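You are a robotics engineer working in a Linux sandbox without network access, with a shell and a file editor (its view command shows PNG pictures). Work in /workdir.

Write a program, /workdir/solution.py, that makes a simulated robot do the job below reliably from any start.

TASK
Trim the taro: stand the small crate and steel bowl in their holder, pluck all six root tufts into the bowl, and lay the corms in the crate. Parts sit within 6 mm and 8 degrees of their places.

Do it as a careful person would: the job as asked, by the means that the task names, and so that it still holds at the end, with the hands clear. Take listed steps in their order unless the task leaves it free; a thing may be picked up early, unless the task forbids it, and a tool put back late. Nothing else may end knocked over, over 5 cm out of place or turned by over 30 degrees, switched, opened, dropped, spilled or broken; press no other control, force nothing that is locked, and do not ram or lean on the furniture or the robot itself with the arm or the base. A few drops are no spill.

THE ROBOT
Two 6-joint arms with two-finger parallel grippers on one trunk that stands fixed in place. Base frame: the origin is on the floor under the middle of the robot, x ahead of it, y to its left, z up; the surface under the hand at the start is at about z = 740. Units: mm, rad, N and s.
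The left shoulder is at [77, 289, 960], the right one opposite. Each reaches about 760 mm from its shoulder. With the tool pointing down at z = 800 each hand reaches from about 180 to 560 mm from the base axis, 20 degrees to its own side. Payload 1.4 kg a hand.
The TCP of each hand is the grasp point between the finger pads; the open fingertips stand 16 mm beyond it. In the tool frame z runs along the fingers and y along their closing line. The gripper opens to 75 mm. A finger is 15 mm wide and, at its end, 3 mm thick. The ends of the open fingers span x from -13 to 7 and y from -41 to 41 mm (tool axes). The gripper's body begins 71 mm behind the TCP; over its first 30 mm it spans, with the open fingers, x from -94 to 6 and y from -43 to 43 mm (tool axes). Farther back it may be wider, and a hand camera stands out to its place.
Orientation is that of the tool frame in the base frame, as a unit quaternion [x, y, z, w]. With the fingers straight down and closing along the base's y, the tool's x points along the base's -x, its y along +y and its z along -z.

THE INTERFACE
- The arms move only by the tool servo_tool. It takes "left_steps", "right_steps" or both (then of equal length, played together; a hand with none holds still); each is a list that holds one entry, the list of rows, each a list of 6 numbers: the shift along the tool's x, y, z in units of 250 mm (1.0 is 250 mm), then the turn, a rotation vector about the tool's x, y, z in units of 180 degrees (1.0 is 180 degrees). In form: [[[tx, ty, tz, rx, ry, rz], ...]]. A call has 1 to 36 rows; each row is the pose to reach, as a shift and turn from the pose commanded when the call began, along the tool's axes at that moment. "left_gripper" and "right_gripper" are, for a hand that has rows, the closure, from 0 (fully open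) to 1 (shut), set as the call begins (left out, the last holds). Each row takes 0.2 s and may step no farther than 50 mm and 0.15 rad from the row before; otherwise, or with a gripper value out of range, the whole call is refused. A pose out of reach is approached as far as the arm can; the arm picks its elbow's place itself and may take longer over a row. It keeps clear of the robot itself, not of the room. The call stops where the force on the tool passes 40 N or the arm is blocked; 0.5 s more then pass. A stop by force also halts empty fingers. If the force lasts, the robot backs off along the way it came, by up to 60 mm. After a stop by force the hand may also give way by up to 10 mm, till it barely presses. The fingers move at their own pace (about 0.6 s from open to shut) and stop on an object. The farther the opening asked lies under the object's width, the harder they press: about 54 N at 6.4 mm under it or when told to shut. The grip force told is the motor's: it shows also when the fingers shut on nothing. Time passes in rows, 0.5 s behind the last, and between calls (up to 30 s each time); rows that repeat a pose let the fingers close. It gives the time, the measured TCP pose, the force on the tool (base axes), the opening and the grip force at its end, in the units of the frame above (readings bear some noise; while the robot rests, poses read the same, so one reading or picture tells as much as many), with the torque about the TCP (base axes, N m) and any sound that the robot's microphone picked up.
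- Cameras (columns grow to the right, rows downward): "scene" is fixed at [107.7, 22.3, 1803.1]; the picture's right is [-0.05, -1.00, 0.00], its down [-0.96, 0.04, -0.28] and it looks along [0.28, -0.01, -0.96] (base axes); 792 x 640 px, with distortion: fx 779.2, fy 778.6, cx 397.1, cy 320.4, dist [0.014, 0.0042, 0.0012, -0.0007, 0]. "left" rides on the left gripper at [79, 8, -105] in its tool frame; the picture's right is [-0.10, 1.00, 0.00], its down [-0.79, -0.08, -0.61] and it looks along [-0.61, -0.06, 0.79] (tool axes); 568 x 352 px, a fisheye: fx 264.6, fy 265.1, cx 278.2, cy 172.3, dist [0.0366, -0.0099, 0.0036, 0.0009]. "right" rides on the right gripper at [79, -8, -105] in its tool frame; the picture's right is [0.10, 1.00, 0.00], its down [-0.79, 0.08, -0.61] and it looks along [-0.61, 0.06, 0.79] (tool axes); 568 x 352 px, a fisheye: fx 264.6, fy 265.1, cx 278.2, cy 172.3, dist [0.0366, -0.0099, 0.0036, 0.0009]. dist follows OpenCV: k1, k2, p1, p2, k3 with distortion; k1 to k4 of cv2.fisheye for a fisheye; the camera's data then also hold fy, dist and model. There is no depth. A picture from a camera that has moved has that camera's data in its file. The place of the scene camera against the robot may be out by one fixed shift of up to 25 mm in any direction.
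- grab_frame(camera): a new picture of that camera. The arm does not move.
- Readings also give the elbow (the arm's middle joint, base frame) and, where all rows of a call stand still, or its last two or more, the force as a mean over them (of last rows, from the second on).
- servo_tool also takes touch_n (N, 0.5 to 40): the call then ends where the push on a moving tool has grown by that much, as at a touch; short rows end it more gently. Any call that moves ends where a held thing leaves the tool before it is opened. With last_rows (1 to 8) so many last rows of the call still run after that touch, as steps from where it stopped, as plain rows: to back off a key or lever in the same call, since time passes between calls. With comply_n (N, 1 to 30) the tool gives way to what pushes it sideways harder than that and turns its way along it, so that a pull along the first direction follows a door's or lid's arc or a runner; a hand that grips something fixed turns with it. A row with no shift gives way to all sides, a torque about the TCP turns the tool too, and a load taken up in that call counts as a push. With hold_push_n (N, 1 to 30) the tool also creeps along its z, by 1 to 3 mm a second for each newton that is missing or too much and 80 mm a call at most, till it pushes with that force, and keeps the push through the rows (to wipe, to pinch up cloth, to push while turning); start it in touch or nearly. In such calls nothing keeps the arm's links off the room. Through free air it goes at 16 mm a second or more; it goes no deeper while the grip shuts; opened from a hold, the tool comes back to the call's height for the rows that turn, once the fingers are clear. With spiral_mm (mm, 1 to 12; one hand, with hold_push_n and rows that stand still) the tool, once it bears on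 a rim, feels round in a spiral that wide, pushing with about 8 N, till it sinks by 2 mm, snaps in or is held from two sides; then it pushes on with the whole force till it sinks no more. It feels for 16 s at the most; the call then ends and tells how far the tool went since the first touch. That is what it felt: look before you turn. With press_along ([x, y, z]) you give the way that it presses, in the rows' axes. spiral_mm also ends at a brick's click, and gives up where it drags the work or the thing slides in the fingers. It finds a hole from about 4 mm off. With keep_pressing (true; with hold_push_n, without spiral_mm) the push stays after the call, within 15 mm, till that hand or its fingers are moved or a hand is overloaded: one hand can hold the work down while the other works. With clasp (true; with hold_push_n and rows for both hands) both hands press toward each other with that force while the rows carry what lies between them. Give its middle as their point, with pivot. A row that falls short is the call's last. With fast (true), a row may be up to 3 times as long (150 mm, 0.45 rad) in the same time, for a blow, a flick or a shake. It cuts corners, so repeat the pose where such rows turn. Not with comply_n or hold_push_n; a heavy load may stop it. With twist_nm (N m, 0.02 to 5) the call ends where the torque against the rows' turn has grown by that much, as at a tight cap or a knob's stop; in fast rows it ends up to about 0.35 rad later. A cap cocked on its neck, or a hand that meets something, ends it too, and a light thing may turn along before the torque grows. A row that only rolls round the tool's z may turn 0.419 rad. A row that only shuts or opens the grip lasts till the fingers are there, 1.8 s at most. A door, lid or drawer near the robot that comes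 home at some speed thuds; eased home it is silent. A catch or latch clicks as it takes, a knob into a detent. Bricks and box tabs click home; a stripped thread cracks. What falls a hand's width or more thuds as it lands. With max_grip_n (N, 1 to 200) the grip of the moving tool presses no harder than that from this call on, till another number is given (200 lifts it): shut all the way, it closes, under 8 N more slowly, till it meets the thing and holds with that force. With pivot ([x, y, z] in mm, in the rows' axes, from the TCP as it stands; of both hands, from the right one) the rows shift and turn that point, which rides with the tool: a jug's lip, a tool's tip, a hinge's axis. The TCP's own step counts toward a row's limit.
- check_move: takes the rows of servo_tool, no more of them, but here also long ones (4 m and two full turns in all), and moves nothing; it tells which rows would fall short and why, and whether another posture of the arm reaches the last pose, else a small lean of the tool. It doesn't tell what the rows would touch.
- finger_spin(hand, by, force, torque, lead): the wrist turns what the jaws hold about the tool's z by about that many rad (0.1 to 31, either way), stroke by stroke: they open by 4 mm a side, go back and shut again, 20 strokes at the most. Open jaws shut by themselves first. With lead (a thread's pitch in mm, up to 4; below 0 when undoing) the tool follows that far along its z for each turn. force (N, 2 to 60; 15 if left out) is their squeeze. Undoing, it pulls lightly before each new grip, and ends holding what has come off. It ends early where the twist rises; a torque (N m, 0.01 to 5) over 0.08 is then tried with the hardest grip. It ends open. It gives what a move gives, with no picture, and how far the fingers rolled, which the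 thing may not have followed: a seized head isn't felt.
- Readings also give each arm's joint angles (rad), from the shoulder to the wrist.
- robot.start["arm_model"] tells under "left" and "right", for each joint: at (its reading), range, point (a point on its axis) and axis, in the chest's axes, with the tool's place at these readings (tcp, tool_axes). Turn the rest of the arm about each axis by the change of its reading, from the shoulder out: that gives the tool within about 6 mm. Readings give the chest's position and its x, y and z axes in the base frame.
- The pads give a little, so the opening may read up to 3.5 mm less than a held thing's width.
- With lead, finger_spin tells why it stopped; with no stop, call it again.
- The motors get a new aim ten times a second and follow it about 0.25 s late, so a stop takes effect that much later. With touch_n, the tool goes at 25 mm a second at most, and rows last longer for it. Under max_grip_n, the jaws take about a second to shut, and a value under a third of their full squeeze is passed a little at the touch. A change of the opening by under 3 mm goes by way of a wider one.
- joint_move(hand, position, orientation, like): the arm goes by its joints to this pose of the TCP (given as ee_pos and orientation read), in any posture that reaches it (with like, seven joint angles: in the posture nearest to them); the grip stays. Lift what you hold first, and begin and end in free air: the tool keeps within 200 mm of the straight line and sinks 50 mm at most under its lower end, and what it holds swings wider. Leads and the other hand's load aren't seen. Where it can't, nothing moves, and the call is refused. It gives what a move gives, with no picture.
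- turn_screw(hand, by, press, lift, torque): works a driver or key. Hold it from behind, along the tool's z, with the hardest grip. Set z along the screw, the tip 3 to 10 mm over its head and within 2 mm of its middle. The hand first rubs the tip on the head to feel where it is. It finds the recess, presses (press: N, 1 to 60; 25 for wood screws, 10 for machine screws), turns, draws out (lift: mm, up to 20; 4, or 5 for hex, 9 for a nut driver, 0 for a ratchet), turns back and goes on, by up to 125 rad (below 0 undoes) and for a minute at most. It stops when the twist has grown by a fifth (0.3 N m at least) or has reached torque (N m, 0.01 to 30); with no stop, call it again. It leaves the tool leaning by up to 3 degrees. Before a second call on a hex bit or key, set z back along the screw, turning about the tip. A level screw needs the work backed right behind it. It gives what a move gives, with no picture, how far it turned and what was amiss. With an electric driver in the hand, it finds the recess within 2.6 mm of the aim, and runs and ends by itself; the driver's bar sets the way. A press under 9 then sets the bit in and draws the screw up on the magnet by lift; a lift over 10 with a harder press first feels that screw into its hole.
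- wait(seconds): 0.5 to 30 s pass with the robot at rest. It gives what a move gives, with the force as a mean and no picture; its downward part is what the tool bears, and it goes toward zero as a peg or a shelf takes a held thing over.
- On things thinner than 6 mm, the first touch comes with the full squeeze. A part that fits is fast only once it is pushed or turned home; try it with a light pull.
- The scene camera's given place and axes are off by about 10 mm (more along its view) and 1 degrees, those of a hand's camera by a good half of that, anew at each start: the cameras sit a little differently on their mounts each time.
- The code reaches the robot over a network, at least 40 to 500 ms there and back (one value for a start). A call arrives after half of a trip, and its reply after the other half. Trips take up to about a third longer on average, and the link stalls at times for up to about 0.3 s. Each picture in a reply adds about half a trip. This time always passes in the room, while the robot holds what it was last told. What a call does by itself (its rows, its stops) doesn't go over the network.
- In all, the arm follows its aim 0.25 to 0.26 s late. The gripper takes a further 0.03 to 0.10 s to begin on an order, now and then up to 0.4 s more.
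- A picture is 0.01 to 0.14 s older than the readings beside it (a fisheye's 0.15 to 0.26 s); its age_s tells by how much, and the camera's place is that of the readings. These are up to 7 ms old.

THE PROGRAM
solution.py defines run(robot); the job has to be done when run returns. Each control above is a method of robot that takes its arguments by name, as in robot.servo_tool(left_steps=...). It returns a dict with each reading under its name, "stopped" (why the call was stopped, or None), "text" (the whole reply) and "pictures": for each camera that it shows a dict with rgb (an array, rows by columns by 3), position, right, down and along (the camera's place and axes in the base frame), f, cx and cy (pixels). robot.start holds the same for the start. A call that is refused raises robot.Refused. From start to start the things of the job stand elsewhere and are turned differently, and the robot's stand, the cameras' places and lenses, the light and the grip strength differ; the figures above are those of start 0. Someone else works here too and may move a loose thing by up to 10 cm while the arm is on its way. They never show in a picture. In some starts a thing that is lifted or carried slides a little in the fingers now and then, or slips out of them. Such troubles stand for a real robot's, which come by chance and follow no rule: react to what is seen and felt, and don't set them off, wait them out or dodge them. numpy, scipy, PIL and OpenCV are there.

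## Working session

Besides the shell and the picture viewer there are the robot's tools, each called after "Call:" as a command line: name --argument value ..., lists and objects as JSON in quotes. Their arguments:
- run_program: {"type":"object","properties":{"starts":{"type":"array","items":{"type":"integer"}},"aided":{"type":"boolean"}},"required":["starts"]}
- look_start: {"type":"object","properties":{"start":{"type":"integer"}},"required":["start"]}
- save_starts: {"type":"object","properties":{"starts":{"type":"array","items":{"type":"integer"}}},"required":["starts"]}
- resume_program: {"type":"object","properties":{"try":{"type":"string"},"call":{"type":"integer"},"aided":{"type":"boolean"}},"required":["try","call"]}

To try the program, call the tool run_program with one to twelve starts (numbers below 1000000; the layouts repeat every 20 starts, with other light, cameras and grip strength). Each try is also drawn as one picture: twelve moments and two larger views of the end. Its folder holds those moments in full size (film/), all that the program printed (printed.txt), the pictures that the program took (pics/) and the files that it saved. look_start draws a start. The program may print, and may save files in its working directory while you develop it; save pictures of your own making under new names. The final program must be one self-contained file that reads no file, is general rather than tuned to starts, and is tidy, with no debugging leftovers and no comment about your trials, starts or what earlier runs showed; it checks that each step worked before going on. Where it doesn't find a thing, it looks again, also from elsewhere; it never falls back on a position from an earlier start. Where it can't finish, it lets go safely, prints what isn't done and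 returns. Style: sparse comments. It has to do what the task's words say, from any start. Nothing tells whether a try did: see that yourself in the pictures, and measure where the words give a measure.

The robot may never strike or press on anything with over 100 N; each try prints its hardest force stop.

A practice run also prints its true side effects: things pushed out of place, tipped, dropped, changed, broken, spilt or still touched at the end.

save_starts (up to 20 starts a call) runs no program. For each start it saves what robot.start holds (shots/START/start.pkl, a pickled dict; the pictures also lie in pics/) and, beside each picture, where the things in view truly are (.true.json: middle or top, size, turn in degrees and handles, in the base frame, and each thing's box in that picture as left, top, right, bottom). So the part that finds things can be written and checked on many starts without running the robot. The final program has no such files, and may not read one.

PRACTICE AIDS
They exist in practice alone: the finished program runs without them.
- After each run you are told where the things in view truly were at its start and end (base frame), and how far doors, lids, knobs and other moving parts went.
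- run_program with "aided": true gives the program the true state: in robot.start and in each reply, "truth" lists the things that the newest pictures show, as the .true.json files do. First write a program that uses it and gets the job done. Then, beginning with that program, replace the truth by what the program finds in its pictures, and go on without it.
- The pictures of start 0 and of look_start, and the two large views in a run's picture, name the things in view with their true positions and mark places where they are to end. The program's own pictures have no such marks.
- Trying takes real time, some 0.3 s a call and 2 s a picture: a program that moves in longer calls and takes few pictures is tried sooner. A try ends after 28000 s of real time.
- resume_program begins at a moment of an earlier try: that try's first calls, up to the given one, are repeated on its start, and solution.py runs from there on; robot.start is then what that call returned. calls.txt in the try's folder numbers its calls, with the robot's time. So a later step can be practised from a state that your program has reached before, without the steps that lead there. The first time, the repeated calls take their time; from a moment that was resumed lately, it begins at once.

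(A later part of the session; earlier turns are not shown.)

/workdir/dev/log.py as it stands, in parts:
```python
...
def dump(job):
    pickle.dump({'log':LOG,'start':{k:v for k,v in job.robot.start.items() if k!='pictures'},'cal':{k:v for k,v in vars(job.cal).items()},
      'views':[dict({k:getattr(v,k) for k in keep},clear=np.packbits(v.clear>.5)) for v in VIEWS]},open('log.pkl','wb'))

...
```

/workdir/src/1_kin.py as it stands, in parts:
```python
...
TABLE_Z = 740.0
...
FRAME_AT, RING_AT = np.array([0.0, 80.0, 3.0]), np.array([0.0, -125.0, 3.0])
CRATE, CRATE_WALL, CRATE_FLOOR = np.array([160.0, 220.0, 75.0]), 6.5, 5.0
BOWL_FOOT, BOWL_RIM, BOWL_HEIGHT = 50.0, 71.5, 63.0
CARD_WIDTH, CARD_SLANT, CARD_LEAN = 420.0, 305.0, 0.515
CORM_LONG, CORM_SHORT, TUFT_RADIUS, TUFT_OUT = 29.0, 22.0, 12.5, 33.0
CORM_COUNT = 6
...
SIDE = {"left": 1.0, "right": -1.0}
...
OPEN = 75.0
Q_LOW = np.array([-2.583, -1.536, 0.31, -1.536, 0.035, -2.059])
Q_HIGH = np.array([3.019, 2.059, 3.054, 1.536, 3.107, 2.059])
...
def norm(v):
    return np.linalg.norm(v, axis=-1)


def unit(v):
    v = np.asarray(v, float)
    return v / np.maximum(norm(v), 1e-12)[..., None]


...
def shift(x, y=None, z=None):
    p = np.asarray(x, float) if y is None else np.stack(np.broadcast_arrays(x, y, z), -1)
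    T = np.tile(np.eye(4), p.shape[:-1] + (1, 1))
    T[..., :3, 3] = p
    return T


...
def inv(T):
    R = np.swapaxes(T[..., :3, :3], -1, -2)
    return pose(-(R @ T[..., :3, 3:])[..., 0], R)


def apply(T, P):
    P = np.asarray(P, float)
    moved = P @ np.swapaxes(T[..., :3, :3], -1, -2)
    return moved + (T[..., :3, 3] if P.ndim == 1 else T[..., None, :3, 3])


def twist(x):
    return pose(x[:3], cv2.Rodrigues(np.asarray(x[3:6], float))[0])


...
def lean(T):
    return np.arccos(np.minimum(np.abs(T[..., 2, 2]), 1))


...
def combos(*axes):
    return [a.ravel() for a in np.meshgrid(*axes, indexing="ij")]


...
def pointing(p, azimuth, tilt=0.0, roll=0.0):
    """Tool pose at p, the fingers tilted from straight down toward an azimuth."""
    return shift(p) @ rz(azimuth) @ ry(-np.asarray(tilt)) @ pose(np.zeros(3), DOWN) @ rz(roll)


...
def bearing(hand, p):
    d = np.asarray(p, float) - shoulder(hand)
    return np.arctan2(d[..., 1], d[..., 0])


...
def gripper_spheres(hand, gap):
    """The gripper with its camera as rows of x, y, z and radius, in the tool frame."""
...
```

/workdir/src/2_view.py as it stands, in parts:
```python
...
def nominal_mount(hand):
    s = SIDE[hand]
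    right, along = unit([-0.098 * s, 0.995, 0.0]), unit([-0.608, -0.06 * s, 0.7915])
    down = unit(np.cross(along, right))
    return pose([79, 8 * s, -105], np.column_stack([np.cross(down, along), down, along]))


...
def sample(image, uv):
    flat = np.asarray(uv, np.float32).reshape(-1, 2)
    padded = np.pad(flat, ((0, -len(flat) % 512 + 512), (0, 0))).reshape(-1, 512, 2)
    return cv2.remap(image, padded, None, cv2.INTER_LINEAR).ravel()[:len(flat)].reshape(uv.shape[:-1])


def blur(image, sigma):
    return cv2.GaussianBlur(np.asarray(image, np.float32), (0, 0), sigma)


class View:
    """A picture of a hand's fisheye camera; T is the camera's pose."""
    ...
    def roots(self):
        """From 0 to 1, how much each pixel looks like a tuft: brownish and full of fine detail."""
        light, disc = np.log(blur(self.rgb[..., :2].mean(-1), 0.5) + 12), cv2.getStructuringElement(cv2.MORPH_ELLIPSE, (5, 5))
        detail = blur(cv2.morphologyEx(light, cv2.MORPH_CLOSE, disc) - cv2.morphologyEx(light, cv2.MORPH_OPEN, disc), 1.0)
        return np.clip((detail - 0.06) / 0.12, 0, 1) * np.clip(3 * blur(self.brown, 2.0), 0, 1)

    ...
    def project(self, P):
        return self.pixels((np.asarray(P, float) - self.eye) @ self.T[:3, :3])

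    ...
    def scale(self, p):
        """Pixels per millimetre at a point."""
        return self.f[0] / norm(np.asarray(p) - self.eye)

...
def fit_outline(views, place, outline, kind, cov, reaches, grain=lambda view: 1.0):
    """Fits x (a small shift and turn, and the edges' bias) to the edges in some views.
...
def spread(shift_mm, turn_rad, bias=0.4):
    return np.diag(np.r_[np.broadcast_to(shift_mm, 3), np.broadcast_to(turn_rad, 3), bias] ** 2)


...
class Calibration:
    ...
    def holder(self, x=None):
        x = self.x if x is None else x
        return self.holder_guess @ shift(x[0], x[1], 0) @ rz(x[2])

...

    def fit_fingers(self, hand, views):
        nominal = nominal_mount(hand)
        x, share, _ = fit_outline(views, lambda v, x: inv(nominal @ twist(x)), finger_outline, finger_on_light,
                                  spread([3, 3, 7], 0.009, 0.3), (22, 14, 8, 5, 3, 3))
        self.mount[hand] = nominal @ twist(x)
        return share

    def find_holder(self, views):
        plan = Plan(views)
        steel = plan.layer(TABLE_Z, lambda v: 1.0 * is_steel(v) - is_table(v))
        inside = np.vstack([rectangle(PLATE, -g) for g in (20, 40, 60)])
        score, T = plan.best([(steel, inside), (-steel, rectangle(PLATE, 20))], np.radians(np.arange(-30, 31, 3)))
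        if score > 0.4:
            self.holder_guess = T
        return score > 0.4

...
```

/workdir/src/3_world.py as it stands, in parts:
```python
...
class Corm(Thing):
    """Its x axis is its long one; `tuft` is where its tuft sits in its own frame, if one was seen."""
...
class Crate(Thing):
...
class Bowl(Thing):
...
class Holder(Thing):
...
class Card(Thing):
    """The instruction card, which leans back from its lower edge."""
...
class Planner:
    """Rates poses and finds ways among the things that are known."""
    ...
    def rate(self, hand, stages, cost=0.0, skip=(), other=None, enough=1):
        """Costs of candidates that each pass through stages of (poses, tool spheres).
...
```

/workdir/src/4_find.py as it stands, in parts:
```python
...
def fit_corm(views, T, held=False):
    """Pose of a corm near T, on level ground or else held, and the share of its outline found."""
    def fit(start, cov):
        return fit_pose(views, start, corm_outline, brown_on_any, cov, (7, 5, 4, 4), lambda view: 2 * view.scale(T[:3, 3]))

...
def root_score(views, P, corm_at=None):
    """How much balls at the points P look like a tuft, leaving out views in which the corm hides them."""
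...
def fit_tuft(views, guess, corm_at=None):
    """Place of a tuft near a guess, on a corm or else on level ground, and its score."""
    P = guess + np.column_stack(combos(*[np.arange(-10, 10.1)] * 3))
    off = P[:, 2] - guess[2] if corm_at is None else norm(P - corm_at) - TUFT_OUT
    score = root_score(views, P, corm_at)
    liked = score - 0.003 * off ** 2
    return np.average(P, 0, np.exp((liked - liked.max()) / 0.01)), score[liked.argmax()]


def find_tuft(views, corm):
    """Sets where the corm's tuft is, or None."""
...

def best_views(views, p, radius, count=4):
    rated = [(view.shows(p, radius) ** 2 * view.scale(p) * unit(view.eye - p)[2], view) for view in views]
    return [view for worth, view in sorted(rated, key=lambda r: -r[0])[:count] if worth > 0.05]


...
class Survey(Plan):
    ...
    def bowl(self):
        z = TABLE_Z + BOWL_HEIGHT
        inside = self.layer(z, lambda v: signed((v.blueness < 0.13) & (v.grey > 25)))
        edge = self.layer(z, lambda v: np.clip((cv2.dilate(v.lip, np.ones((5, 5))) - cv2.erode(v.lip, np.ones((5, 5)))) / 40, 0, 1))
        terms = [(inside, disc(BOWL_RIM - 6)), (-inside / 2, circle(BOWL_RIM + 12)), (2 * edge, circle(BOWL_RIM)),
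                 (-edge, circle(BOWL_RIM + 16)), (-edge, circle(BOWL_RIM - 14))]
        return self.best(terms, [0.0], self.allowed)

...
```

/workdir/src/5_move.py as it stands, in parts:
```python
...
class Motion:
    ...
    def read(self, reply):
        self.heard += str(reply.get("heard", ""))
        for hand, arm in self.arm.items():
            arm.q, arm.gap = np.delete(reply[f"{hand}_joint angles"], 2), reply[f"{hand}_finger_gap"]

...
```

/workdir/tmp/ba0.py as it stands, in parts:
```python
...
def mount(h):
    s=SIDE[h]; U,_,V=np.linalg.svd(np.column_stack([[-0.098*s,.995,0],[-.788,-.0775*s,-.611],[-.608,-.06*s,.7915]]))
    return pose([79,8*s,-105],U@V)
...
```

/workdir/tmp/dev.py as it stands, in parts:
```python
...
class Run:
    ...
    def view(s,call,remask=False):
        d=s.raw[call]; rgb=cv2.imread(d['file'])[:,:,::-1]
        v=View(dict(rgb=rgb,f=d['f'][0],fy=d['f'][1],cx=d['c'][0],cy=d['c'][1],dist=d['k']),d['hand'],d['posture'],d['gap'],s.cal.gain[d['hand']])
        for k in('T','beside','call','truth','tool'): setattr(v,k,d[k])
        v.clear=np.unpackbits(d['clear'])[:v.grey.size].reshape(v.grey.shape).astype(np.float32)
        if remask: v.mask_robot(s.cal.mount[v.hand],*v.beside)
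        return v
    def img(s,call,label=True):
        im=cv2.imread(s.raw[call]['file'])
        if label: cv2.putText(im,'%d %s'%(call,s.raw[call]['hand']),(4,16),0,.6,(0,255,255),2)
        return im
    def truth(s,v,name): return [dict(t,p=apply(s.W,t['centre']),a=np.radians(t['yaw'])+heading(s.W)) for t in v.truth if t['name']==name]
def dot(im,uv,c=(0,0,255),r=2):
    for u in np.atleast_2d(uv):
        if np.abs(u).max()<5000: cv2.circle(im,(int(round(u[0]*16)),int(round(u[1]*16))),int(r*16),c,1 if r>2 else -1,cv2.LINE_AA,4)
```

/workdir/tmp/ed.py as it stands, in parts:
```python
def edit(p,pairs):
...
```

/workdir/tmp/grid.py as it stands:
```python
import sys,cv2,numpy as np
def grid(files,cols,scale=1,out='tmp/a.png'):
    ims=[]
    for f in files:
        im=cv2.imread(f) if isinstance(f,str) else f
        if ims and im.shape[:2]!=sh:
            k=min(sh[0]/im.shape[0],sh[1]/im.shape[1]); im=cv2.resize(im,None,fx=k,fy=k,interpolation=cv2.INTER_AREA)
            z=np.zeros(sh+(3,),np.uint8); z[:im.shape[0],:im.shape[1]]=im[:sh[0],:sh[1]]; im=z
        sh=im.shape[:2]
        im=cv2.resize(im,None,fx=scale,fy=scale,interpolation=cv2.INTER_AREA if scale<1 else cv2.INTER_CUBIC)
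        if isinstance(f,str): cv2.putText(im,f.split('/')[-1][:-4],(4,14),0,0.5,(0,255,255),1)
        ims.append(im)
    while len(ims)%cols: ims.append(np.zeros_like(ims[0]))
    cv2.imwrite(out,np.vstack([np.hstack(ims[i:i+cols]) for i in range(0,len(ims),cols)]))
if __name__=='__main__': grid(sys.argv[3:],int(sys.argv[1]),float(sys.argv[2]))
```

```bash
cd /workdir; cat tmp/ed.py; cat > tmp/reach.py <<'E'
exec(open('/workdir/tmp/dev.py').read())
Q_LOW[2]=0.6
def scene(hx,hy):
    plan=Planner(); plan.floor=TABLE_Z; H=shift(hx,hy,TABLE_Z)
    crate=Crate(H@shift(FRAME_AT)); plan.things+=[Holder(H),Card(H@shift(100,0,0),600),crate,Bowl(H@shift(RING_AT))]
    return plan,crate
if __name__=='__main__':
  for hx,hy in ((620,-70),(620,-120),(570,-70)):
    plan,crate=scene(hx,hy)
    print('holder',hx,hy)
    for x in (48,31,15,0,-15,-31,-48):
        row=[]
        for y in (-66,0,66):
          for hand in SIDE:
            best=None
            for dz in (0,6,12,20,30,45):
                p=apply(crate.T,[x,y,CRATE_FLOOR+CORM_SHORT-1+dz])
                swing,tilt,roll=combos(np.linspace(-1.5,1.5,11),np.linspace(0,1.2,13),np.linspace(-2,2,17))
                G=pointing(p,bearing(hand,p)+swing,tilt,roll)@shift(3,0,-2)
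                G=G[np.abs(G[:,2,1])<0.5]
                opened=gripper_spheres(hand,53)
                c=plan.rate(hand,[(G,opened),(shift(0,0,30)@G,opened),(G@shift(0,0,-35),opened)],0*G[:,0,0])
                if np.isfinite(c).any(): best=(dz,c.min(),np.degrees(lean(G[c.argmin()]))); break
            row.append('%s %2d %4.1f %2.0f'%(hand[0],*best) if best else hand[0]+'     -     ')
        print('%4d'%x,' | '.join(row))
E
time python tmp/reach.py
```

```text
def edit(p,pairs):
    p='/workdir/'+p; s=open(p).read()
    for a,b in pairs:
        if isinstance(a,tuple):
            i=s.index(a[0]); j=s.index(a[1],i) if a[1] else len(s); s=s[:i]+b+s[j:]
        else:
            assert s.count(a)==1,(a,s.count(a)); s=s.replace(a,b)
    open(p,'w').write(s)
holder 620 -70
  48 l 30  7.2 57 | r 30  4.9 57 | l 12  4.7 46 | r 20  5.4 52 | l 20  7.6 52 | r 45  5.3 63
  31 l  6  9.0 57 | r 12  6.3 40 | l  0  4.6 46 | r  6  3.1 52 | l  6  6.4 52 | r  6 10.2 57
  15 l  6  5.0 52 | r  6  7.5 57 | l  0  3.6 46 | r  0  4.1 46 | l  6  6.5 57 | r  6  6.2 52
   0 l  6  5.4 46 | r  6  6.5 29 | l  0  4.7 40 | r  0  5.9 40 | l  6  5.9 29 | r  6  8.0 52
 -15 l  6  8.2 46 | r 12  9.0 46 | l  0  7.6 34 | r  6  4.7 40 | l 12  7.5 34 | r  6  9.1 52
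 -31 l 12  6.5 40 | r 20  7.0 34 | l  6  6.2 29 | r  6  8.0 34 | l 20  6.7 29 | r 12  6.7 46
 -48 l 30  8.0 40 | r 30  8.9 23 | l 12  9.3 34 | r 30  5.7 34 | l 30  8.7 23 | r 30  8.3 40
holder 620 -120
  48 l     -      | r 20  5.7 52 | l 30  5.6 57 | r 12  3.9 46 | l 30  7.4 63 | r 20  8.4 52
  31 l 20  7.7 63 | r  0  7.5 40 | l  6  4.2 52 | r  0  3.4 46 | l 12  7.8 40 | r 12  5.5 46
  15 l 12  7.4 57 | r  0  6.8 40 | l  0  7.0 52 | r  0  3.3 46 | l 12  4.8 34 | r  0  7.7 46
   0 l 12  8.5 57 | r  0  8.0 40 | l  6  3.5 46 | r  0  3.9 40 | l 12  6.8 34 | r  6  4.5 46
 -15 l 12  8.9 57 | r  6  6.7 34 | l  6  5.7 40 | r  0  5.5 34 | l 20  7.6 52 | r  6  6.5 40
 -31 l 20  8.6 46 | r  6  9.8 34 | l 12  4.4 40 | r  0  9.5 29 | l 20  8.1 34 | r  6  9.1 34
 -48 l 30  9.0 46 | r 20  8.8 23 | l 20 11.3 34 | r  6 10.6 29 | l 45  4.7 34 | r 20 11.4 34
holder 570 -70
  48 l 12  5.0 46 | r 12  7.6 46 | l  6  3.6 40 | r  6  4.2 40 | l 12  6.5 40 | r 12  5.7 46
  31 l  6  5.4 46 | r  0  6.2 40 | l  0  2.7 46 | r  0  2.9 46 | l  0  6.0 40 | r  0  7.6 46
  15 l  0  5.1 40 | r  0  5.4 40 | l  0  2.7 40 | r  0  2.9 40 | l  0  5.1 40 | r  0  7.2 40
   0 l  0  7.1 40 | r  0  6.4 40 | l  0  3.1 46 | r  0  3.2 40 | l  0  6.2 40 | r  0  7.6 40
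 -15 l  0 10.2 34 | r  0  6.4 17 | l  0  3.6 29 | r  0  3.8 34 | l  0  5.5 17 | r  6  5.5 40
 -31 l  6  6.0 29 | r  0  8.0 23 | l  0  4.9 23 | r  0  6.0 23 | l  0  7.6 23 | r  6  8.1 34
 -48 l 20  8.2 34 | r 20  9.0 11 | l  6  7.5 29 | r  6  7.8 23 | l 12  9.6 17 | r 20 10.5 29
real	0m32.298s
user	0m28.214s
sys	0m4.242s
```

```bash
cd /workdir; cat > tmp/tuft.py <<'E'
exec(open('/workdir/tmp/dev.py').read())
import re
cases=[]
for d in sorted(glob.glob('/workdir/runs/008_*')):
    if d.endswith('start6'): continue
    R=Run(d); L=open(d+'/dev.txt').read().split('\n')
    for i,l in enumerate(L):
        if 'shut right corm' in l and float(l.split()[-1])<30:
            c=int(l[1:].split()[0]); cs=[k for k in R.calls if k<c][-2:]
            views=[R.view(k) for k in cs]; v=views[-1]
            at=apply(v.tool,[0,0,50])
            t=min(R.truth(v,'root tuft'),key=lambda t:norm(t['p']-at)); co=min(R.truth(v,'taro corm'),key=lambda k:norm(k['p']-t['p']))
            cases.append((d[-7:],c,views,t,co,'pop' in L[i-1]))
for c in cases:
    for v in c[2]: v.__dict__.pop('roots',None)
pickle.dump([(a,b,[dict(rgb=v.rgb,f=v.f,c=v.c,k=v.k,T=v.T,clear=v.clear>.5,hand=v.hand,gain=Run('008_'+a.strip('_')).cal.gain[v.hand]) for v in vs],t,co,p) for a,b,vs,t,co,p in cases],open('tmp/tufts.pkl','wb'))
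E
python tmp/tuft.py; cat > tmp/tuft2.py <<'E'
exec(open('/workdir/tmp/dev.py').read())
def load():
    for a,b,vs,t,co,p in pickle.load(open('/workdir/tmp/tufts.pkl','rb')):
        views=[]
        for d in vs:
            v=View(dict(rgb=d['rgb'],f=d['f'][0],fy=d['f'][1],cx=d['c'][0],cy=d['c'][1],dist=d['k']),d['hand'],None,0,d['gain']); v.T=d['T']; v.clear=d['clear'].astype(np.float32); views.append(v)
        yield a,b,views,t,co,p
if __name__=='__main__':
    rows=[]; ims=[]
    for a,b,views,t,co,p in load():
        T,share=fit_corm(views,shift(*co['p'][:2],760)); corm=Corm(T); s=find_tuft(views,corm); at=apply(T,corm.tuft)
        out=unit(t['p']-co['p']); e=at-t['p']; ec=corm.at-co['p']
        rows.append((co['size'][0],co['tilt'],norm(t['p']-co['p']),e@out,norm(e-(e@out)*out),ec@out,norm(at-corm.at),p))
        if len(ims)<36:
          for v in views:
            im=v.rgb[:,:,::-1].copy(); u=v.project(t['p']).round().astype(int)
            im=cv2.resize(cv2.getRectSubPix(im,(90,90),(float(u[0]),float(u[1]))),None,fx=3,fy=3,interpolation=cv2.INTER_CUBIC)
            f=lambda P:(v.project(P)-u+45)*3-.5
            dot(im,f(t['p']),(0,0,255),12.5*3*v.scale(at)); dot(im,f(at),(0,255,0),12.5*3*v.scale(at)); cv2.putText(im,'%d'%co['size'][0],(4,16),0,.6,(0,255,255),2)
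            ims.append(im)
    rows=np.array(rows)
    for s in np.unique(rows[:,0]):
        m=rows[rows[:,0]==s]; print(s,len(m),'dist %.1f'%m[:,2].mean(),'along',m[:,3],'lat',m[:,4],'est dist %.1f'%m[:,6].mean(),m[:,7].sum())
    grid(ims[:24],8,.85)
E
python tmp/tuft2.py
```

```text
52.0 7 dist 31.2 along [2.61 2.51 3.24 3.66 2.44 2.14 3.32] lat [2.57 0.51 1.85 2.64 1.29 1.79 1.67] est dist 32.2 0.0
55.0 7 dist 32.9 along [-1.01 -0.27 -1.12 -0.46 -0.55 -0.89 -0.6 ] lat [4.01 2.1  0.75 0.99 1.26 0.92 2.42] est dist 32.3 0.0
58.0 7 dist 34.5 along [-1.07 -1.04 -0.98 -1.88 -2.09 -1.57 -2.45] lat [1.95 1.17 1.13 1.37 0.38 0.46 1.48] est dist 33.0 0.0
61.0 7 dist 36.6 along [-3.56 -3.82 -4.33 -4.14 -2.43 -4.03 -4.56] lat [4.75 2.97 1.62 0.5  1.51 3.31 1.6 ] est dist 33.6 2.0
63.0 7 dist 33.3 along [ 0.66 -0.4  -0.46  1.26  0.    0.27 -1.14] lat [2.05 3.37 1.67 0.15 2.79 1.5  2.29] est dist 32.2 0.0
65.0 7 dist 34.0 along [ 0.19 -1.2  -0.55 -0.85 -0.97 -0.96 -1.25] lat [3.15 2.15 0.76 1.21 1.02 0.39 0.86] est dist 32.3 0.0
```

View /workdir/tmp/a.png

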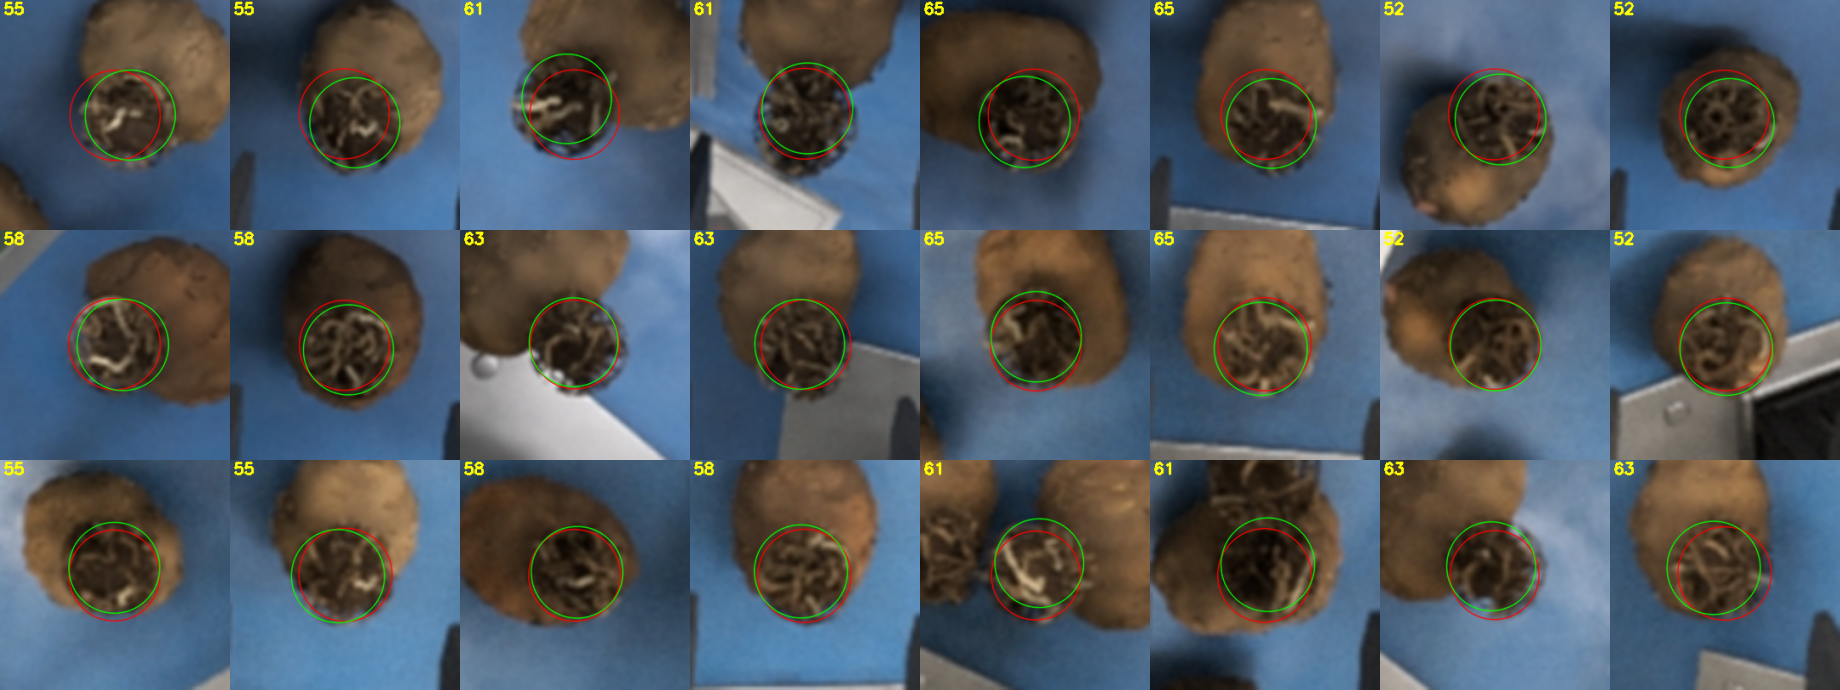

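```bash
cd /workdir; cat > tmp/tuft3.py <<'E'
__name__='x'
exec(open('/workdir/tmp/tuft2.py').read())
cases=list(load())
Ts=[fit_corm(c[2],shift(*c[4]['p'][:2],760))[0] for c in cases]
def detail(v,k=5):
    light,disc=np.log(blur(v.rgb[...,:2].mean(-1),0.5)+12),cv2.getStructuringElement(cv2.MORPH_ELLIPSE,(k,k))
    return blur(cv2.morphologyEx(light,cv2.MORPH_CLOSE,disc)-cv2.morphologyEx(light,cv2.MORPH_OPEN,disc),1.0)
def base(v): return np.clip((detail(v)-.06)/.12,0,1)*np.clip(3*blur(v.brown,2),0,1)
def wide(v): return np.clip((detail(v)-.06)/.12,0,1)*np.clip(8*blur(v.brown,3),0,1)
def soft(v): return np.clip((detail(v)-.06)/.12,0,1)*np.clip(3*blur(v.blueness<0.0,2),0,1)*np.clip(20*blur(v.brown,4),0,1)
def hi(v): return np.clip((detail(v)-.10)/.12,0,1)*np.clip(8*blur(v.brown,3),0,1)
def hi2(v): return np.clip((detail(v)-.12)/.2,0,1)*np.clip(12*blur(v.brown,3.5),0,1)
def run(f,k):
    E=[]
    for (a,b,views,t,co,p),T in zip(cases,Ts):
        for v in views: v.roots=f(v).astype(np.float32)
        P=t['p']+[1.3,-1.4,.5]+np.column_stack(combos(*[np.arange(-10,10.1)]*3)); ca=T[:3,3]
        s=root_score(views,P,ca)-k*(norm(P-ca)-TUFT_OUT)**2
        at=np.average(P,0,np.exp((s-s.max())/.01)); out=unit(t['p']-co['p']); e=at-t['p']
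        E.append((co['size'][0],e@out,norm(e-(e@out)*out),s.max()))
    E=np.array(E); print(f.__name__,k,'along mean %.1f sd %.1f range %.1f %.1f lat %.1f max %.1f score min %.2f'%(E[:,1].mean(),E[:,1].std(),E[:,1].min(),E[:,1].max(),E[:,2].mean(),E[:,2].max(),E[:,3].min()),[round(E[E[:,0]==s,1].mean(),1) for s in np.unique(E[:,0])])
for f in (base,wide,soft,hi,hi2):
    for k in (.003,.001,.0003): run(f,k)
E
python tmp/tuft3.py | sed 's/np.float64//g'
```

```text
base 0.003 along mean -0.7 sd 2.0 range -4.6 3.5 lat 1.7 max 4.8 score min 0.50 [(2.8), (-0.7), (-1.6), (-3.9), (0.0), (-0.8)]
base 0.001 along mean -1.2 sd 1.8 range -4.7 2.3 lat 1.6 max 4.6 score min 0.51 [(1.8), (-1.6), (-1.6), (-3.5), (-0.8), (-1.5)]
base 0.0003 along mean -1.9 sd 1.7 range -5.0 2.1 lat 1.5 max 4.6 score min 0.52 [(0.5), (-2.8), (-1.5), (-3.2), (-1.9), (-2.5)]
wide 0.003 along mean -0.5 sd 2.0 range -4.4 3.6 lat 1.7 max 4.8 score min 0.52 [(2.9), (-0.5), (-1.3), (-3.6), (0.3), (-0.6)]
wide 0.001 along mean -0.7 sd 1.7 range -4.2 2.7 lat 1.6 max 4.5 score min 0.53 [(2.1), (-1.1), (-1.1), (-2.9), (-0.3), (-1.1)]
wide 0.0003 along mean -1.2 sd 1.6 range -4.2 2.1 lat 1.6 max 4.4 score min 0.54 [(0.9), (-2.0), (-0.7), (-2.4), (-1.0), (-1.7)]
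soft 0.003 along mean -0.5 sd 2.0 range -4.3 3.6 lat 1.7 max 4.9 score min 0.52 [(2.9), (-0.5), (-1.3), (-3.5), (0.3), (-0.5)]
soft 0.001 along mean -0.7 sd 1.6 range -4.0 2.7 lat 1.6 max 4.6 score min 0.53 [(2.0), (-1.2), (-1.0), (-2.9), (-0.2), (-0.9)]
soft 0.0003 along mean -1.1 sd 1.5 range -3.9 2.1 lat 1.5 max 4.5 score min 0.54 [(0.9), (-2.1), (-0.7), (-2.3), (-0.9), (-1.5)]
hi 0.003 along mean -0.4 sd 2.0 range -4.5 3.9 lat 1.8 max 4.6 score min 0.37 [(3.0), (-0.4), (-1.3), (-3.5), (0.4), (-0.5)]
hi 0.001 along mean -0.6 sd 1.7 range -4.0 2.7 lat 1.7 max 4.3 score min 0.38 [(2.2), (-1.0), (-0.9), (-2.8), (-0.1), (-0.9)]
hi 0.0003 along mean -1.0 sd 1.5 range -3.8 2.3 lat 1.6 max 4.2 score min 0.38 [(1.0), (-1.9), (-0.5), (-2.2), (-0.8), (-1.5)]
hi2 0.003 along mean -0.3 sd 2.1 range -4.6 4.4 lat 1.9 max 4.3 score min 0.19 [(3.2), (-0.3), (-1.4), (-3.6), (0.5), (-0.4)]
hi2 0.001 along mean -0.4 sd 1.7 range -3.7 3.4 lat 1.8 max 4.3 score min 0.19 [(2.6), (-0.7), (-1.0), (-2.7), (0.2), (-0.6)]
hi2 0.0003 along mean -0.6 sd 1.4 range -3.1 3.0 lat 1.7 max 4.3 score min 0.19 [(1.5), (-1.5), (-0.3), (-1.8), (-0.4), (-1.1)]
```

```bash
cd /workdir; cat > tmp/fing2.py <<'E'
exec(open('/workdir/tmp/dev.py').read())
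for d in sorted(glob.glob('/workdir/runs/00[78]_*')):
    R=Run(d)
    for h in SIDE:
        cs=[c for c in R.calls[:18] if R.raw[c]['hand']==h]
        g=R.cal.gain[h].copy(); R.cal.gain[h]=np.ones(3); views=[R.view(c) for c in cs]
        for v in views: v.clear[:]=1
        nominal=nominal_mount(h); t=time.time(); out=[]
        for s in np.array([[0,0,0],[7,0,0],[-7,0,0],[0,7,0],[0,-7,0],[0,0,12],[0,0,-12]]):
            x,share,_=fit_outline(views,lambda v,x:inv(nominal@shift(s)@twist(x)),finger_outline,finger_on_light,spread([4,4,8],0.009,0.3),(22,14,8,5,3,3))
            out.append((share,x[:3]+s))
        b=max(out,key=lambda o:o[0])
        print(d[-11:],h,' '.join('%.2f%s'%(o[0],'' if norm(o[1]-b[1])<2 else '*') for o in out),b[1],'%.1fs'%(time.time()-t))
E
python tmp/fing2.py
```

```text
/007_start0 left 0.57 0.57 0.57 0.57 0.57 0.57 0.57 [-4.23 -3.25  2.81] 1.1s
/007_start0 right 0.67 0.67 0.67 0.67 0.24* 0.67 0.67 [ 0.87  4.6  12.55] 1.1s
/007_start1 left 0.57 0.57 0.57 0.57 0.57 0.57 0.57 [-1.56 -2.63  2.36] 1.3s
/007_start1 right 0.71 0.71 0.09* 0.71 0.71 0.71 0.71 [ 4.89 -2.47  8.1 ] 1.4s
007_start10 left 0.65 0.65 0.65 0.65 0.65 0.65 0.65 [-1.1   0.91  7.37] 1.2s
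007_start10 right 0.65 0.65 0.65 0.65 0.65 0.65 0.65 [ 0.99 -1.11  9.82] 1.3s
/007_start7 left 0.60 0.60 0.60 0.60 0.60 0.60 0.60 [ 2.95  1.32 -4.39] 1.4s
/007_start7 right 0.60 0.60 0.60 0.60 0.60 0.60 0.60 [ 5.01 -3.39 -2.13] 1.0s
008_start11 left 0.59 0.59 0.59 0.59 0.59 0.59 0.59 [2.39 1.1  7.34] 1.1s
008_start11 right 0.65 0.65 0.65 0.30* 0.65 0.65 0.65 [ -0.7   -5.1  -10.24] 1.4s
/008_start2 left 0.61 0.32* 0.61 0.61 0.61 0.61 0.61 [-3.91 -2.32 -3.15] 1.2s
/008_start2 right 0.70 0.70 0.70 0.70 0.69 0.70 0.70 [-3.7  -0.32 -3.43] 1.3s
/008_start3 left 0.52 0.52 0.52 0.52 0.52 0.52 0.52 [ 0.74  1.01 -4.51] 1.3s
/008_start3 right 0.67 0.67 0.67 0.67 0.67 0.67 0.67 [ 3.97 -3.09  9.93] 1.2s
/008_start4 left 0.64 0.64 0.64 0.65 0.64 0.64 0.65 [-2.06 -0.15  2.48] 1.3s
/008_start4 right 0.64 0.34* 0.64 0.28* 0.63 0.63 0.64 [  1.9   -5.18 -11.33] 1.2s
/008_start5 left 0.57 0.57 0.15* 0.57 0.57 0.57 0.57 [3.65 3.01 6.  ] 1.2s
/008_start5 right 0.64 0.09* 0.64 0.64 0.64 0.64 0.64 [-5.24 -2.27 -0.68] 1.0s
/008_start6 left 0.54 0.54 0.54 0.54 0.54 0.54 0.54 [ 0.79 -1.55  2.15] 0.9s
/008_start6 right 0.34* 0.66 0.11* 0.34* 0.09* 0.66 0.34* [10.14  3.66 10.82] 0.8s
/008_start8 left 0.58 0.58 0.58 0.58 0.58 0.58 0.58 [-2.15  2.41 -0.64] 0.8s
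/008_start8 right 0.70 0.70 0.69 0.70 0.70 0.70 0.70 [-2.84  4.85  1.66] 0.9s
/008_start9 left 0.48 0.47 0.47 0.47 0.47 0.47 0.48 [ 2.48  2.3  -0.43] 0.9s
/008_start9 right 0.62 0.61 0.62 0.62 0.62 0.62 0.62 [-0.88  0.18  1.93] 1.1s
```

```bash
cd /workdir; grep -h survey runs/008_start{2,3,4,5,8,9,11}/dev.txt | grep -c "'tuft'"; grep -h survey runs/008_start{2,3,4,5,8,9,11}/dev.txt | wc -l; grep -h "in crate" runs/008_start{2,3,4,5,8,9,11}/dev.txt | awk '{print $5,$7}' | sort | uniq -c | tr '\n' ';'; cat > tmp/t1.py <<'E'
exec(open('/workdir/tmp/dev.py').read())
ims=[]
for run in ('008_start3','008_start5'):
    R=Run(run)
    cs=[int(l[1:].split()[0]) for l in open(R.dir+'/dev.txt') if 'tuft dropped' in l]
    for c in (cs[0],cs[2],cs[4],cs[5]): ims.append(R.img(c))
for run in ('008_start3','008_start5','008_start9','008_start11'):
    R=Run(run); ims.append(R.img(R.calls[-1]))
grid(ims,4,.85)
E
python tmp/t1.py
```

```text
0
41
      7 1 1;      7 2 2;      7 3 3;      7 4 4;      7 5 5;      7 6 6;
```

View /workdir/tmp/a.png

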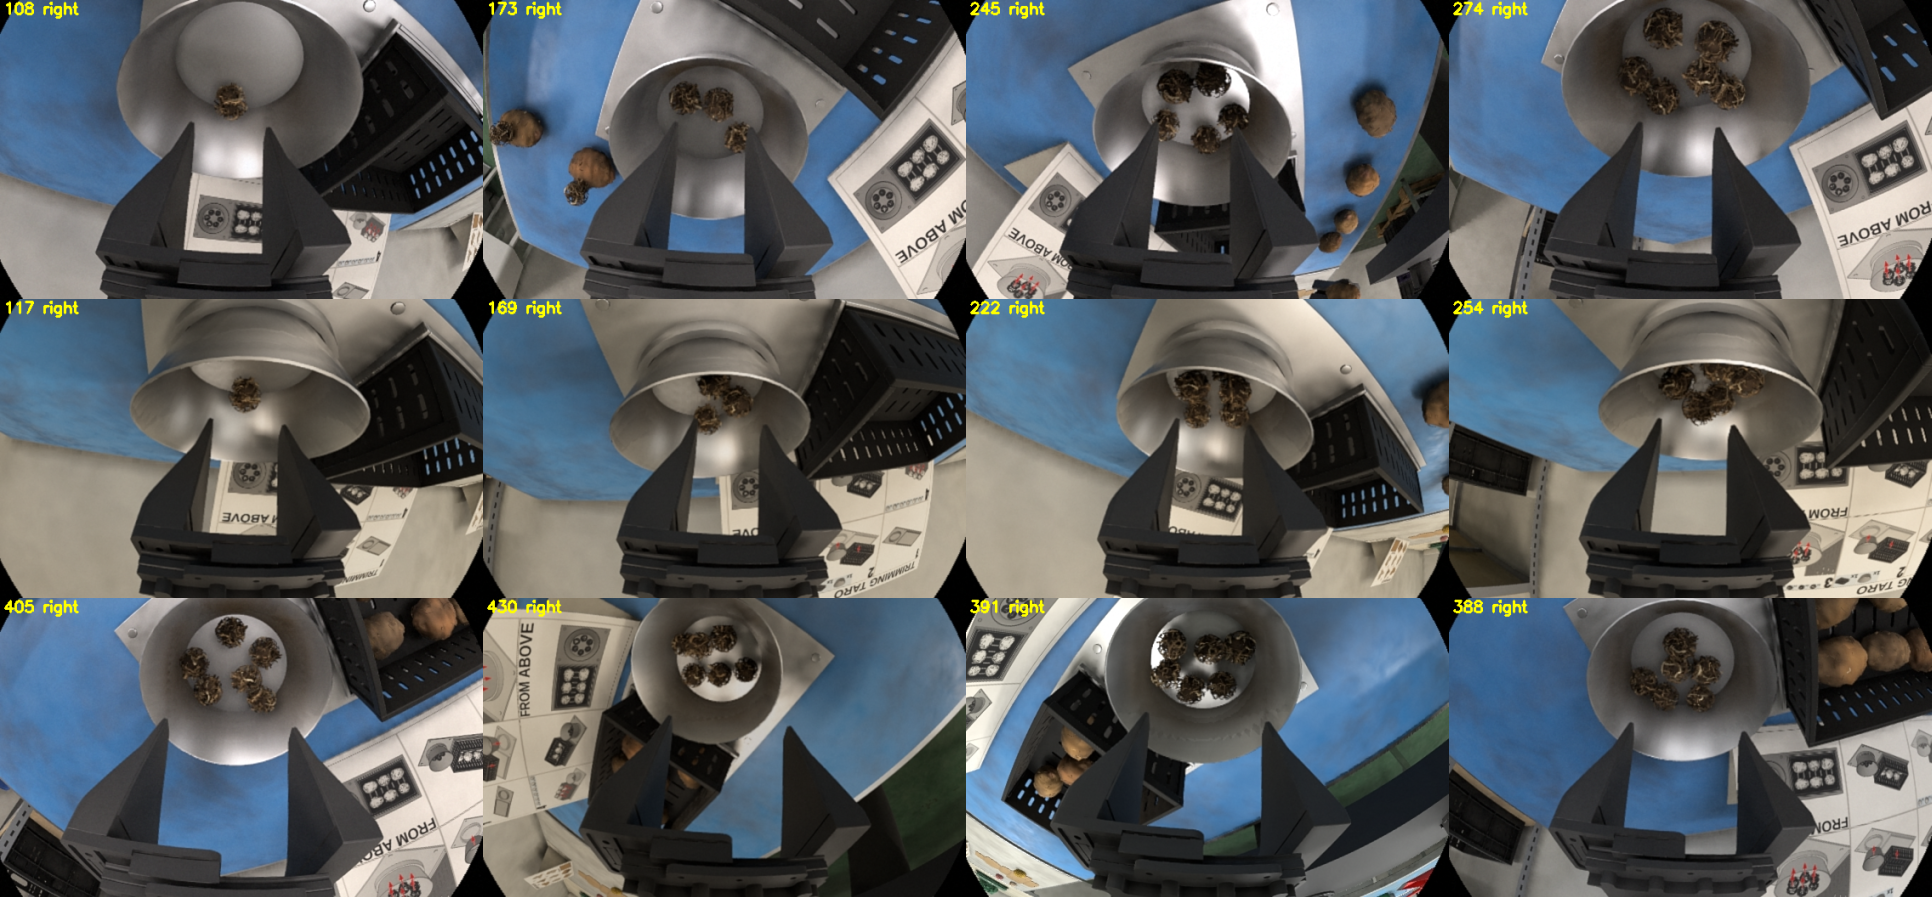

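```bash
cd /workdir; cp -r src src_008
cat > tmp/e1.py <<'E'
exec(open('/workdir/tmp/ed.py').read())
edit('src/1_kin.py',[("Q_LOW = np.array([-2.583, -1.536, 0.31,","# The elbow is kept bent: in a straight arm the joints' friction reads as a large force.\nQ_LOW = np.array([-2.583, -1.536, 0.6,"),
 ("29.0, 22.0, 12.5, 33.0","29.0, 22.0, 12.5, 34.0")])
edit('src/2_view.py',[(("    def fit_fingers","    def find_holder"),'''    def fit_fingers(self, hand, views):
        """Sets the camera's place on the hand from where it sees the fingers."""
        fits = []
        for start in nominal_mount(hand) @ shift(*combos([-8, 0, 8], [-8, 0, 8], [-12, 0, 12])):
            x, share, _ = fit_outline(views, lambda v, x: inv(start @ twist(x)), finger_outline, finger_on_light,
                                      spread([4, 4, 8], 0.009, 0.3), (22, 14, 8, 5, 3, 3))
            fits.append((share, start @ twist(x)))
        self.mount[hand] = max(fits, key=lambda fit: fit[0])[1]

'''),
("np.clip(3 * blur(self.brown, 2.0), 0, 1)","np.clip(8 * blur(self.brown, 3.0), 0, 1)")])
edit('src/4_find.py',[("""    off = P[:, 2] - guess[2] if corm_at is None else norm(P - corm_at) - TUFT_OUT
    score = root_score(views, P, corm_at)
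    liked = score - 0.003 * off ** 2
""","""    score = root_score(views, P, corm_at)
    if corm_at is None:
        liked = score - 0.003 * (P[:, 2] - guess[2]) ** 2
    else:
        liked = score - 0.0005 * (norm(P - corm_at) - TUFT_OUT - 1.5) ** 2
"""),
("def best_views(",'''def count_tufts(view, bowl):
    """How many tufts a steep view shows in the bowl."""
    x, y = combos(*[np.arange(-48, 48.1, 1.5)] * 2)
    P = apply(bowl.T, np.c_[x, y, np.full(len(x), TUFT_RADIUS + 2)][np.hypot(x, y) < BOWL_FOOT])
    score, count = root_score([view], P), 0
    while score.max() > 0.45:
        near_rim = score - 0.3 * (cdist(P, P[score > 0.45]) < 12).mean(1)
        score[norm(P - P[near_rim.argmax()]) < 19] = 0
        count += 1
    return count


def best_views(''')])
E
python tmp/e1.py; python tmp/tuft2.py; cat > tmp/t1.py <<'E'
exec(open('/workdir/tmp/dev.py').read())
ims=[]
for d in sorted(glob.glob('/workdir/runs/008_*')):
    R=Run(d); v=R.view(R.calls[-1]); bowl=Bowl(R.cal.holder()@shift(RING_AT))
    x,y=combos(*[np.arange(-60,60.1,1.5)]*2); P=apply(bowl.T,np.c_[x,y,np.full(len(x),14.5)])
    r=sample(v.roots,v.project(P)); s=root_score([v],P); ins=np.hypot(x,y)<56
    print(d[-7:],count_tufts(v,bowl),'area %.2f %.2f'%((r*ins).sum()*2.25/(np.pi*12.5**2),((blur(r.reshape(81,81),1).ravel()>.35)*ins).sum()*2.25/(np.pi*12.5**2)),'scale %.2f'%v.scale(bowl.at), 'steep %.2f'%unit(v.eye-bowl.at)[2])
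    col=np.dstack([sample(c.astype(np.float32),v.project(P)).reshape(81,81) for c in cv2.split(v.rgb[:,:,::-1].copy())])
    ims.append(cv2.resize(np.hstack([col,np.dstack([r.reshape(81,81)*255]*3),np.dstack([s.reshape(81,81)*255]*3)]).clip(0,255).astype(np.uint8),None,fx=2.5,fy=2.5))
grid(ims,3,1)
E
python tmp/t1.py
```

```text
52.0 7 dist 31.2 along [2.95 3.22 1.71 1.91 3.65 2.09 3.08] lat [2.54 0.57 1.45 2.21 1.35 1.24 1.51] est dist 32.0 0.0
55.0 7 dist 32.9 along [-0.02 -0.92 -1.52  0.36  0.1  -1.61  0.12] lat [4.04 2.11 0.2  1.   1.21 1.12 1.98] est dist 32.5 0.0
58.0 7 dist 34.5 along [ 1.41  0.86  1.34 -0.3  -1.29 -0.14 -1.29] lat [2.   1.2  1.46 1.6  0.26 0.3  1.2 ] est dist 34.7 0.0
61.0 7 dist 36.6 along [-1.53 -1.38 -3.05 -2.5  -0.79 -2.17 -2.02] lat [4.26 2.92 1.78 0.38 1.39 3.01 1.8 ] est dist 35.5 2.0
63.0 7 dist 33.3 along [ 1.8  -0.45 -0.53  1.63  0.47  0.58 -1.92] lat [1.98 2.93 1.   0.29 2.58 1.38 1.26] est dist 32.4 0.0
65.0 7 dist 34.0 along [ 1.96 -1.75  0.3  -1.07 -0.73 -0.49 -1.2 ] lat [3.04 2.12 0.77 1.41 1.41 0.79 0.59] est dist 32.7 0.0
start11 11 area 7.07 8.30 scale 1.19 steep 0.90
_start2 7 area 6.63 7.80 scale 1.20 steep 0.96
_start3 6 area 6.53 7.62 scale 1.20 steep 0.96
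_start4 9 area 5.20 6.55 scale 1.01 steep 0.95
_start5 8 area 6.21 7.22 scale 1.02 steep 0.94
_start6 1 area 0.91 1.10 scale 1.00 steep 0.94
_start8 13 area 7.06 8.03 scale 1.01 steep 0.94
_start9 6 area 7.12 8.06 scale 1.21 steep 0.96
```

View /workdir/tmp/a.png

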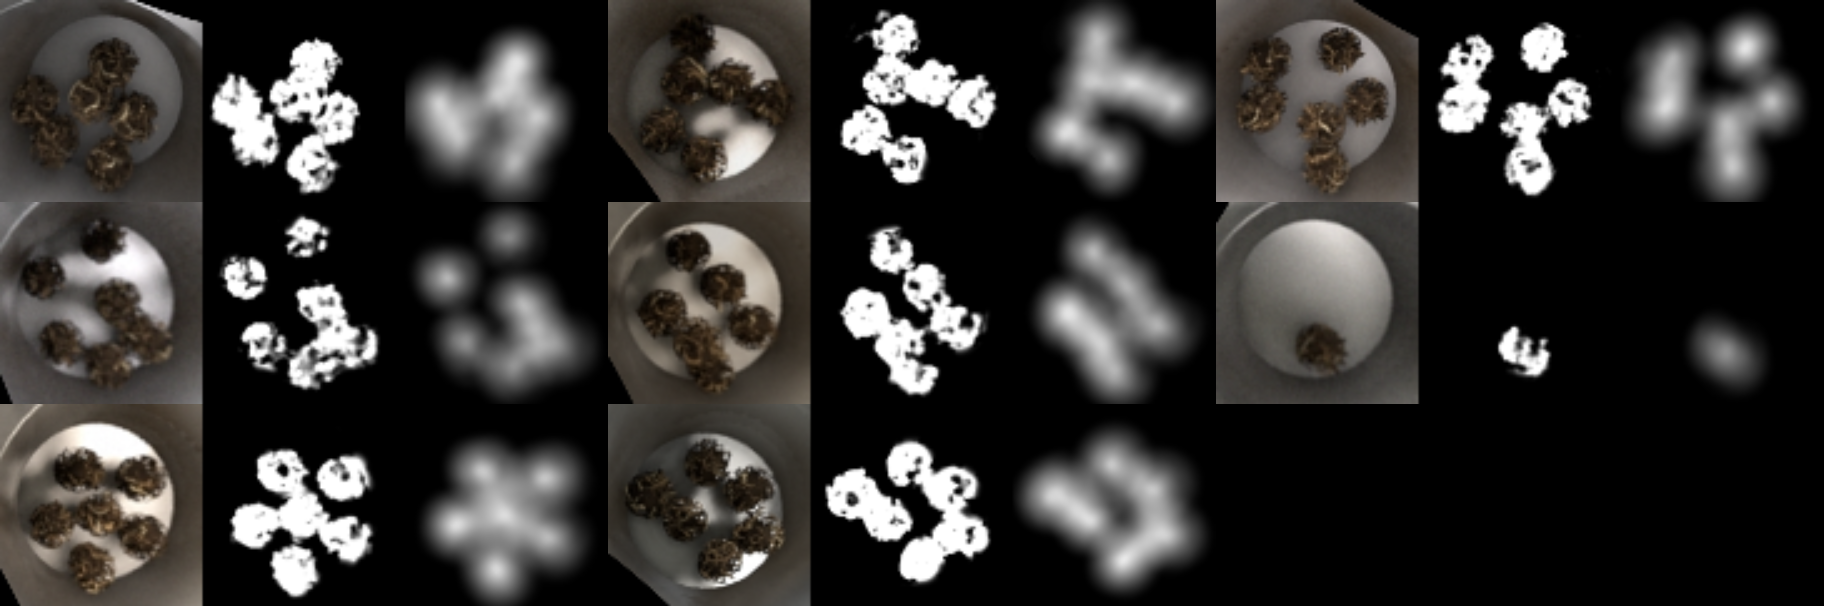

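```bash
cd /workdir; cat > tmp/t1.py <<'E'
exec(open('/workdir/tmp/dev.py').read())
def cover(v,bowl):
    x,y=combos(*[np.arange(-60,60.1,1.5)]*2); P=np.c_[x,y,np.full(len(x),TUFT_RADIUS+2)][np.hypot(x,y)<BOWL_FOOT+10]
    pts=P[sample(blur(v.roots,1.5),v.project(apply(bowl.T,P)))>.4,:2].astype(np.float32)
    out=[]
    for k in range(1,9):
        _,lab,c=cv2.kmeans(pts,k,None,(3,30,.1),8,cv2.KMEANS_PP_CENTERS)
        out.append((norm(pts-c[lab.ravel()])>17).sum()*2.25)
    return np.round(out).astype(int)
for d in sorted(glob.glob('/workdir/runs/008_*')):
    R=Run(d); bowl=Bowl(R.cal.holder()@shift(RING_AT))
    cs=[int(l[1:].split()[0]) for l in open(R.dir+'/dev.txt') if 'tuft dropped' in l]
    for n,c in list(enumerate(cs,1))+[(len(cs),R.calls[-1])]:
        v=R.view(c); st=unit(v.eye-bowl.at)[2]
        if st>.88 and d[-1]!='6': print(d[-7:],n,cover(v,bowl),'steep %.2f scale %.1f'%(st,v.scale(bowl.at)))
E
python tmp/t1.py
```

```text
start11 2 [1132    2    0    0    0    0    0    0] steep 0.90 scale 1.2
start11 6 [3332 2365 1660  938  416    9    2    0] steep 0.90 scale 1.2
_start2 3 [1494  650    0    0    0    0    0    0] steep 0.89 scale 1.2
_start2 6 [3096 2342 1598 1033  430    0    0    0] steep 0.96 scale 1.2
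_start3 6 [3260 2610 1820 1058  457    9    4    7] steep 0.96 scale 1.2
_start4 6 [2581 2221 1678 1015  459    7    0    0] steep 0.95 scale 1.0
_start5 6 [2822 2426 1568  785  274    0    0    0] steep 0.94 scale 1.0
_start8 6 [3265 2745 2158 1280  572   54    2    0] steep 0.90 scale 1.2
_start8 6 [3051 2560 1982 1287  515    0    0    0] steep 0.94 scale 1.0
_start9 4 [2122 1251  578   38   11    2    4    0] steep 0.88 scale 1.3
_start9 6 [3382 2495 1744 1048  524    0    0    0] steep 0.96 scale 1.2
```

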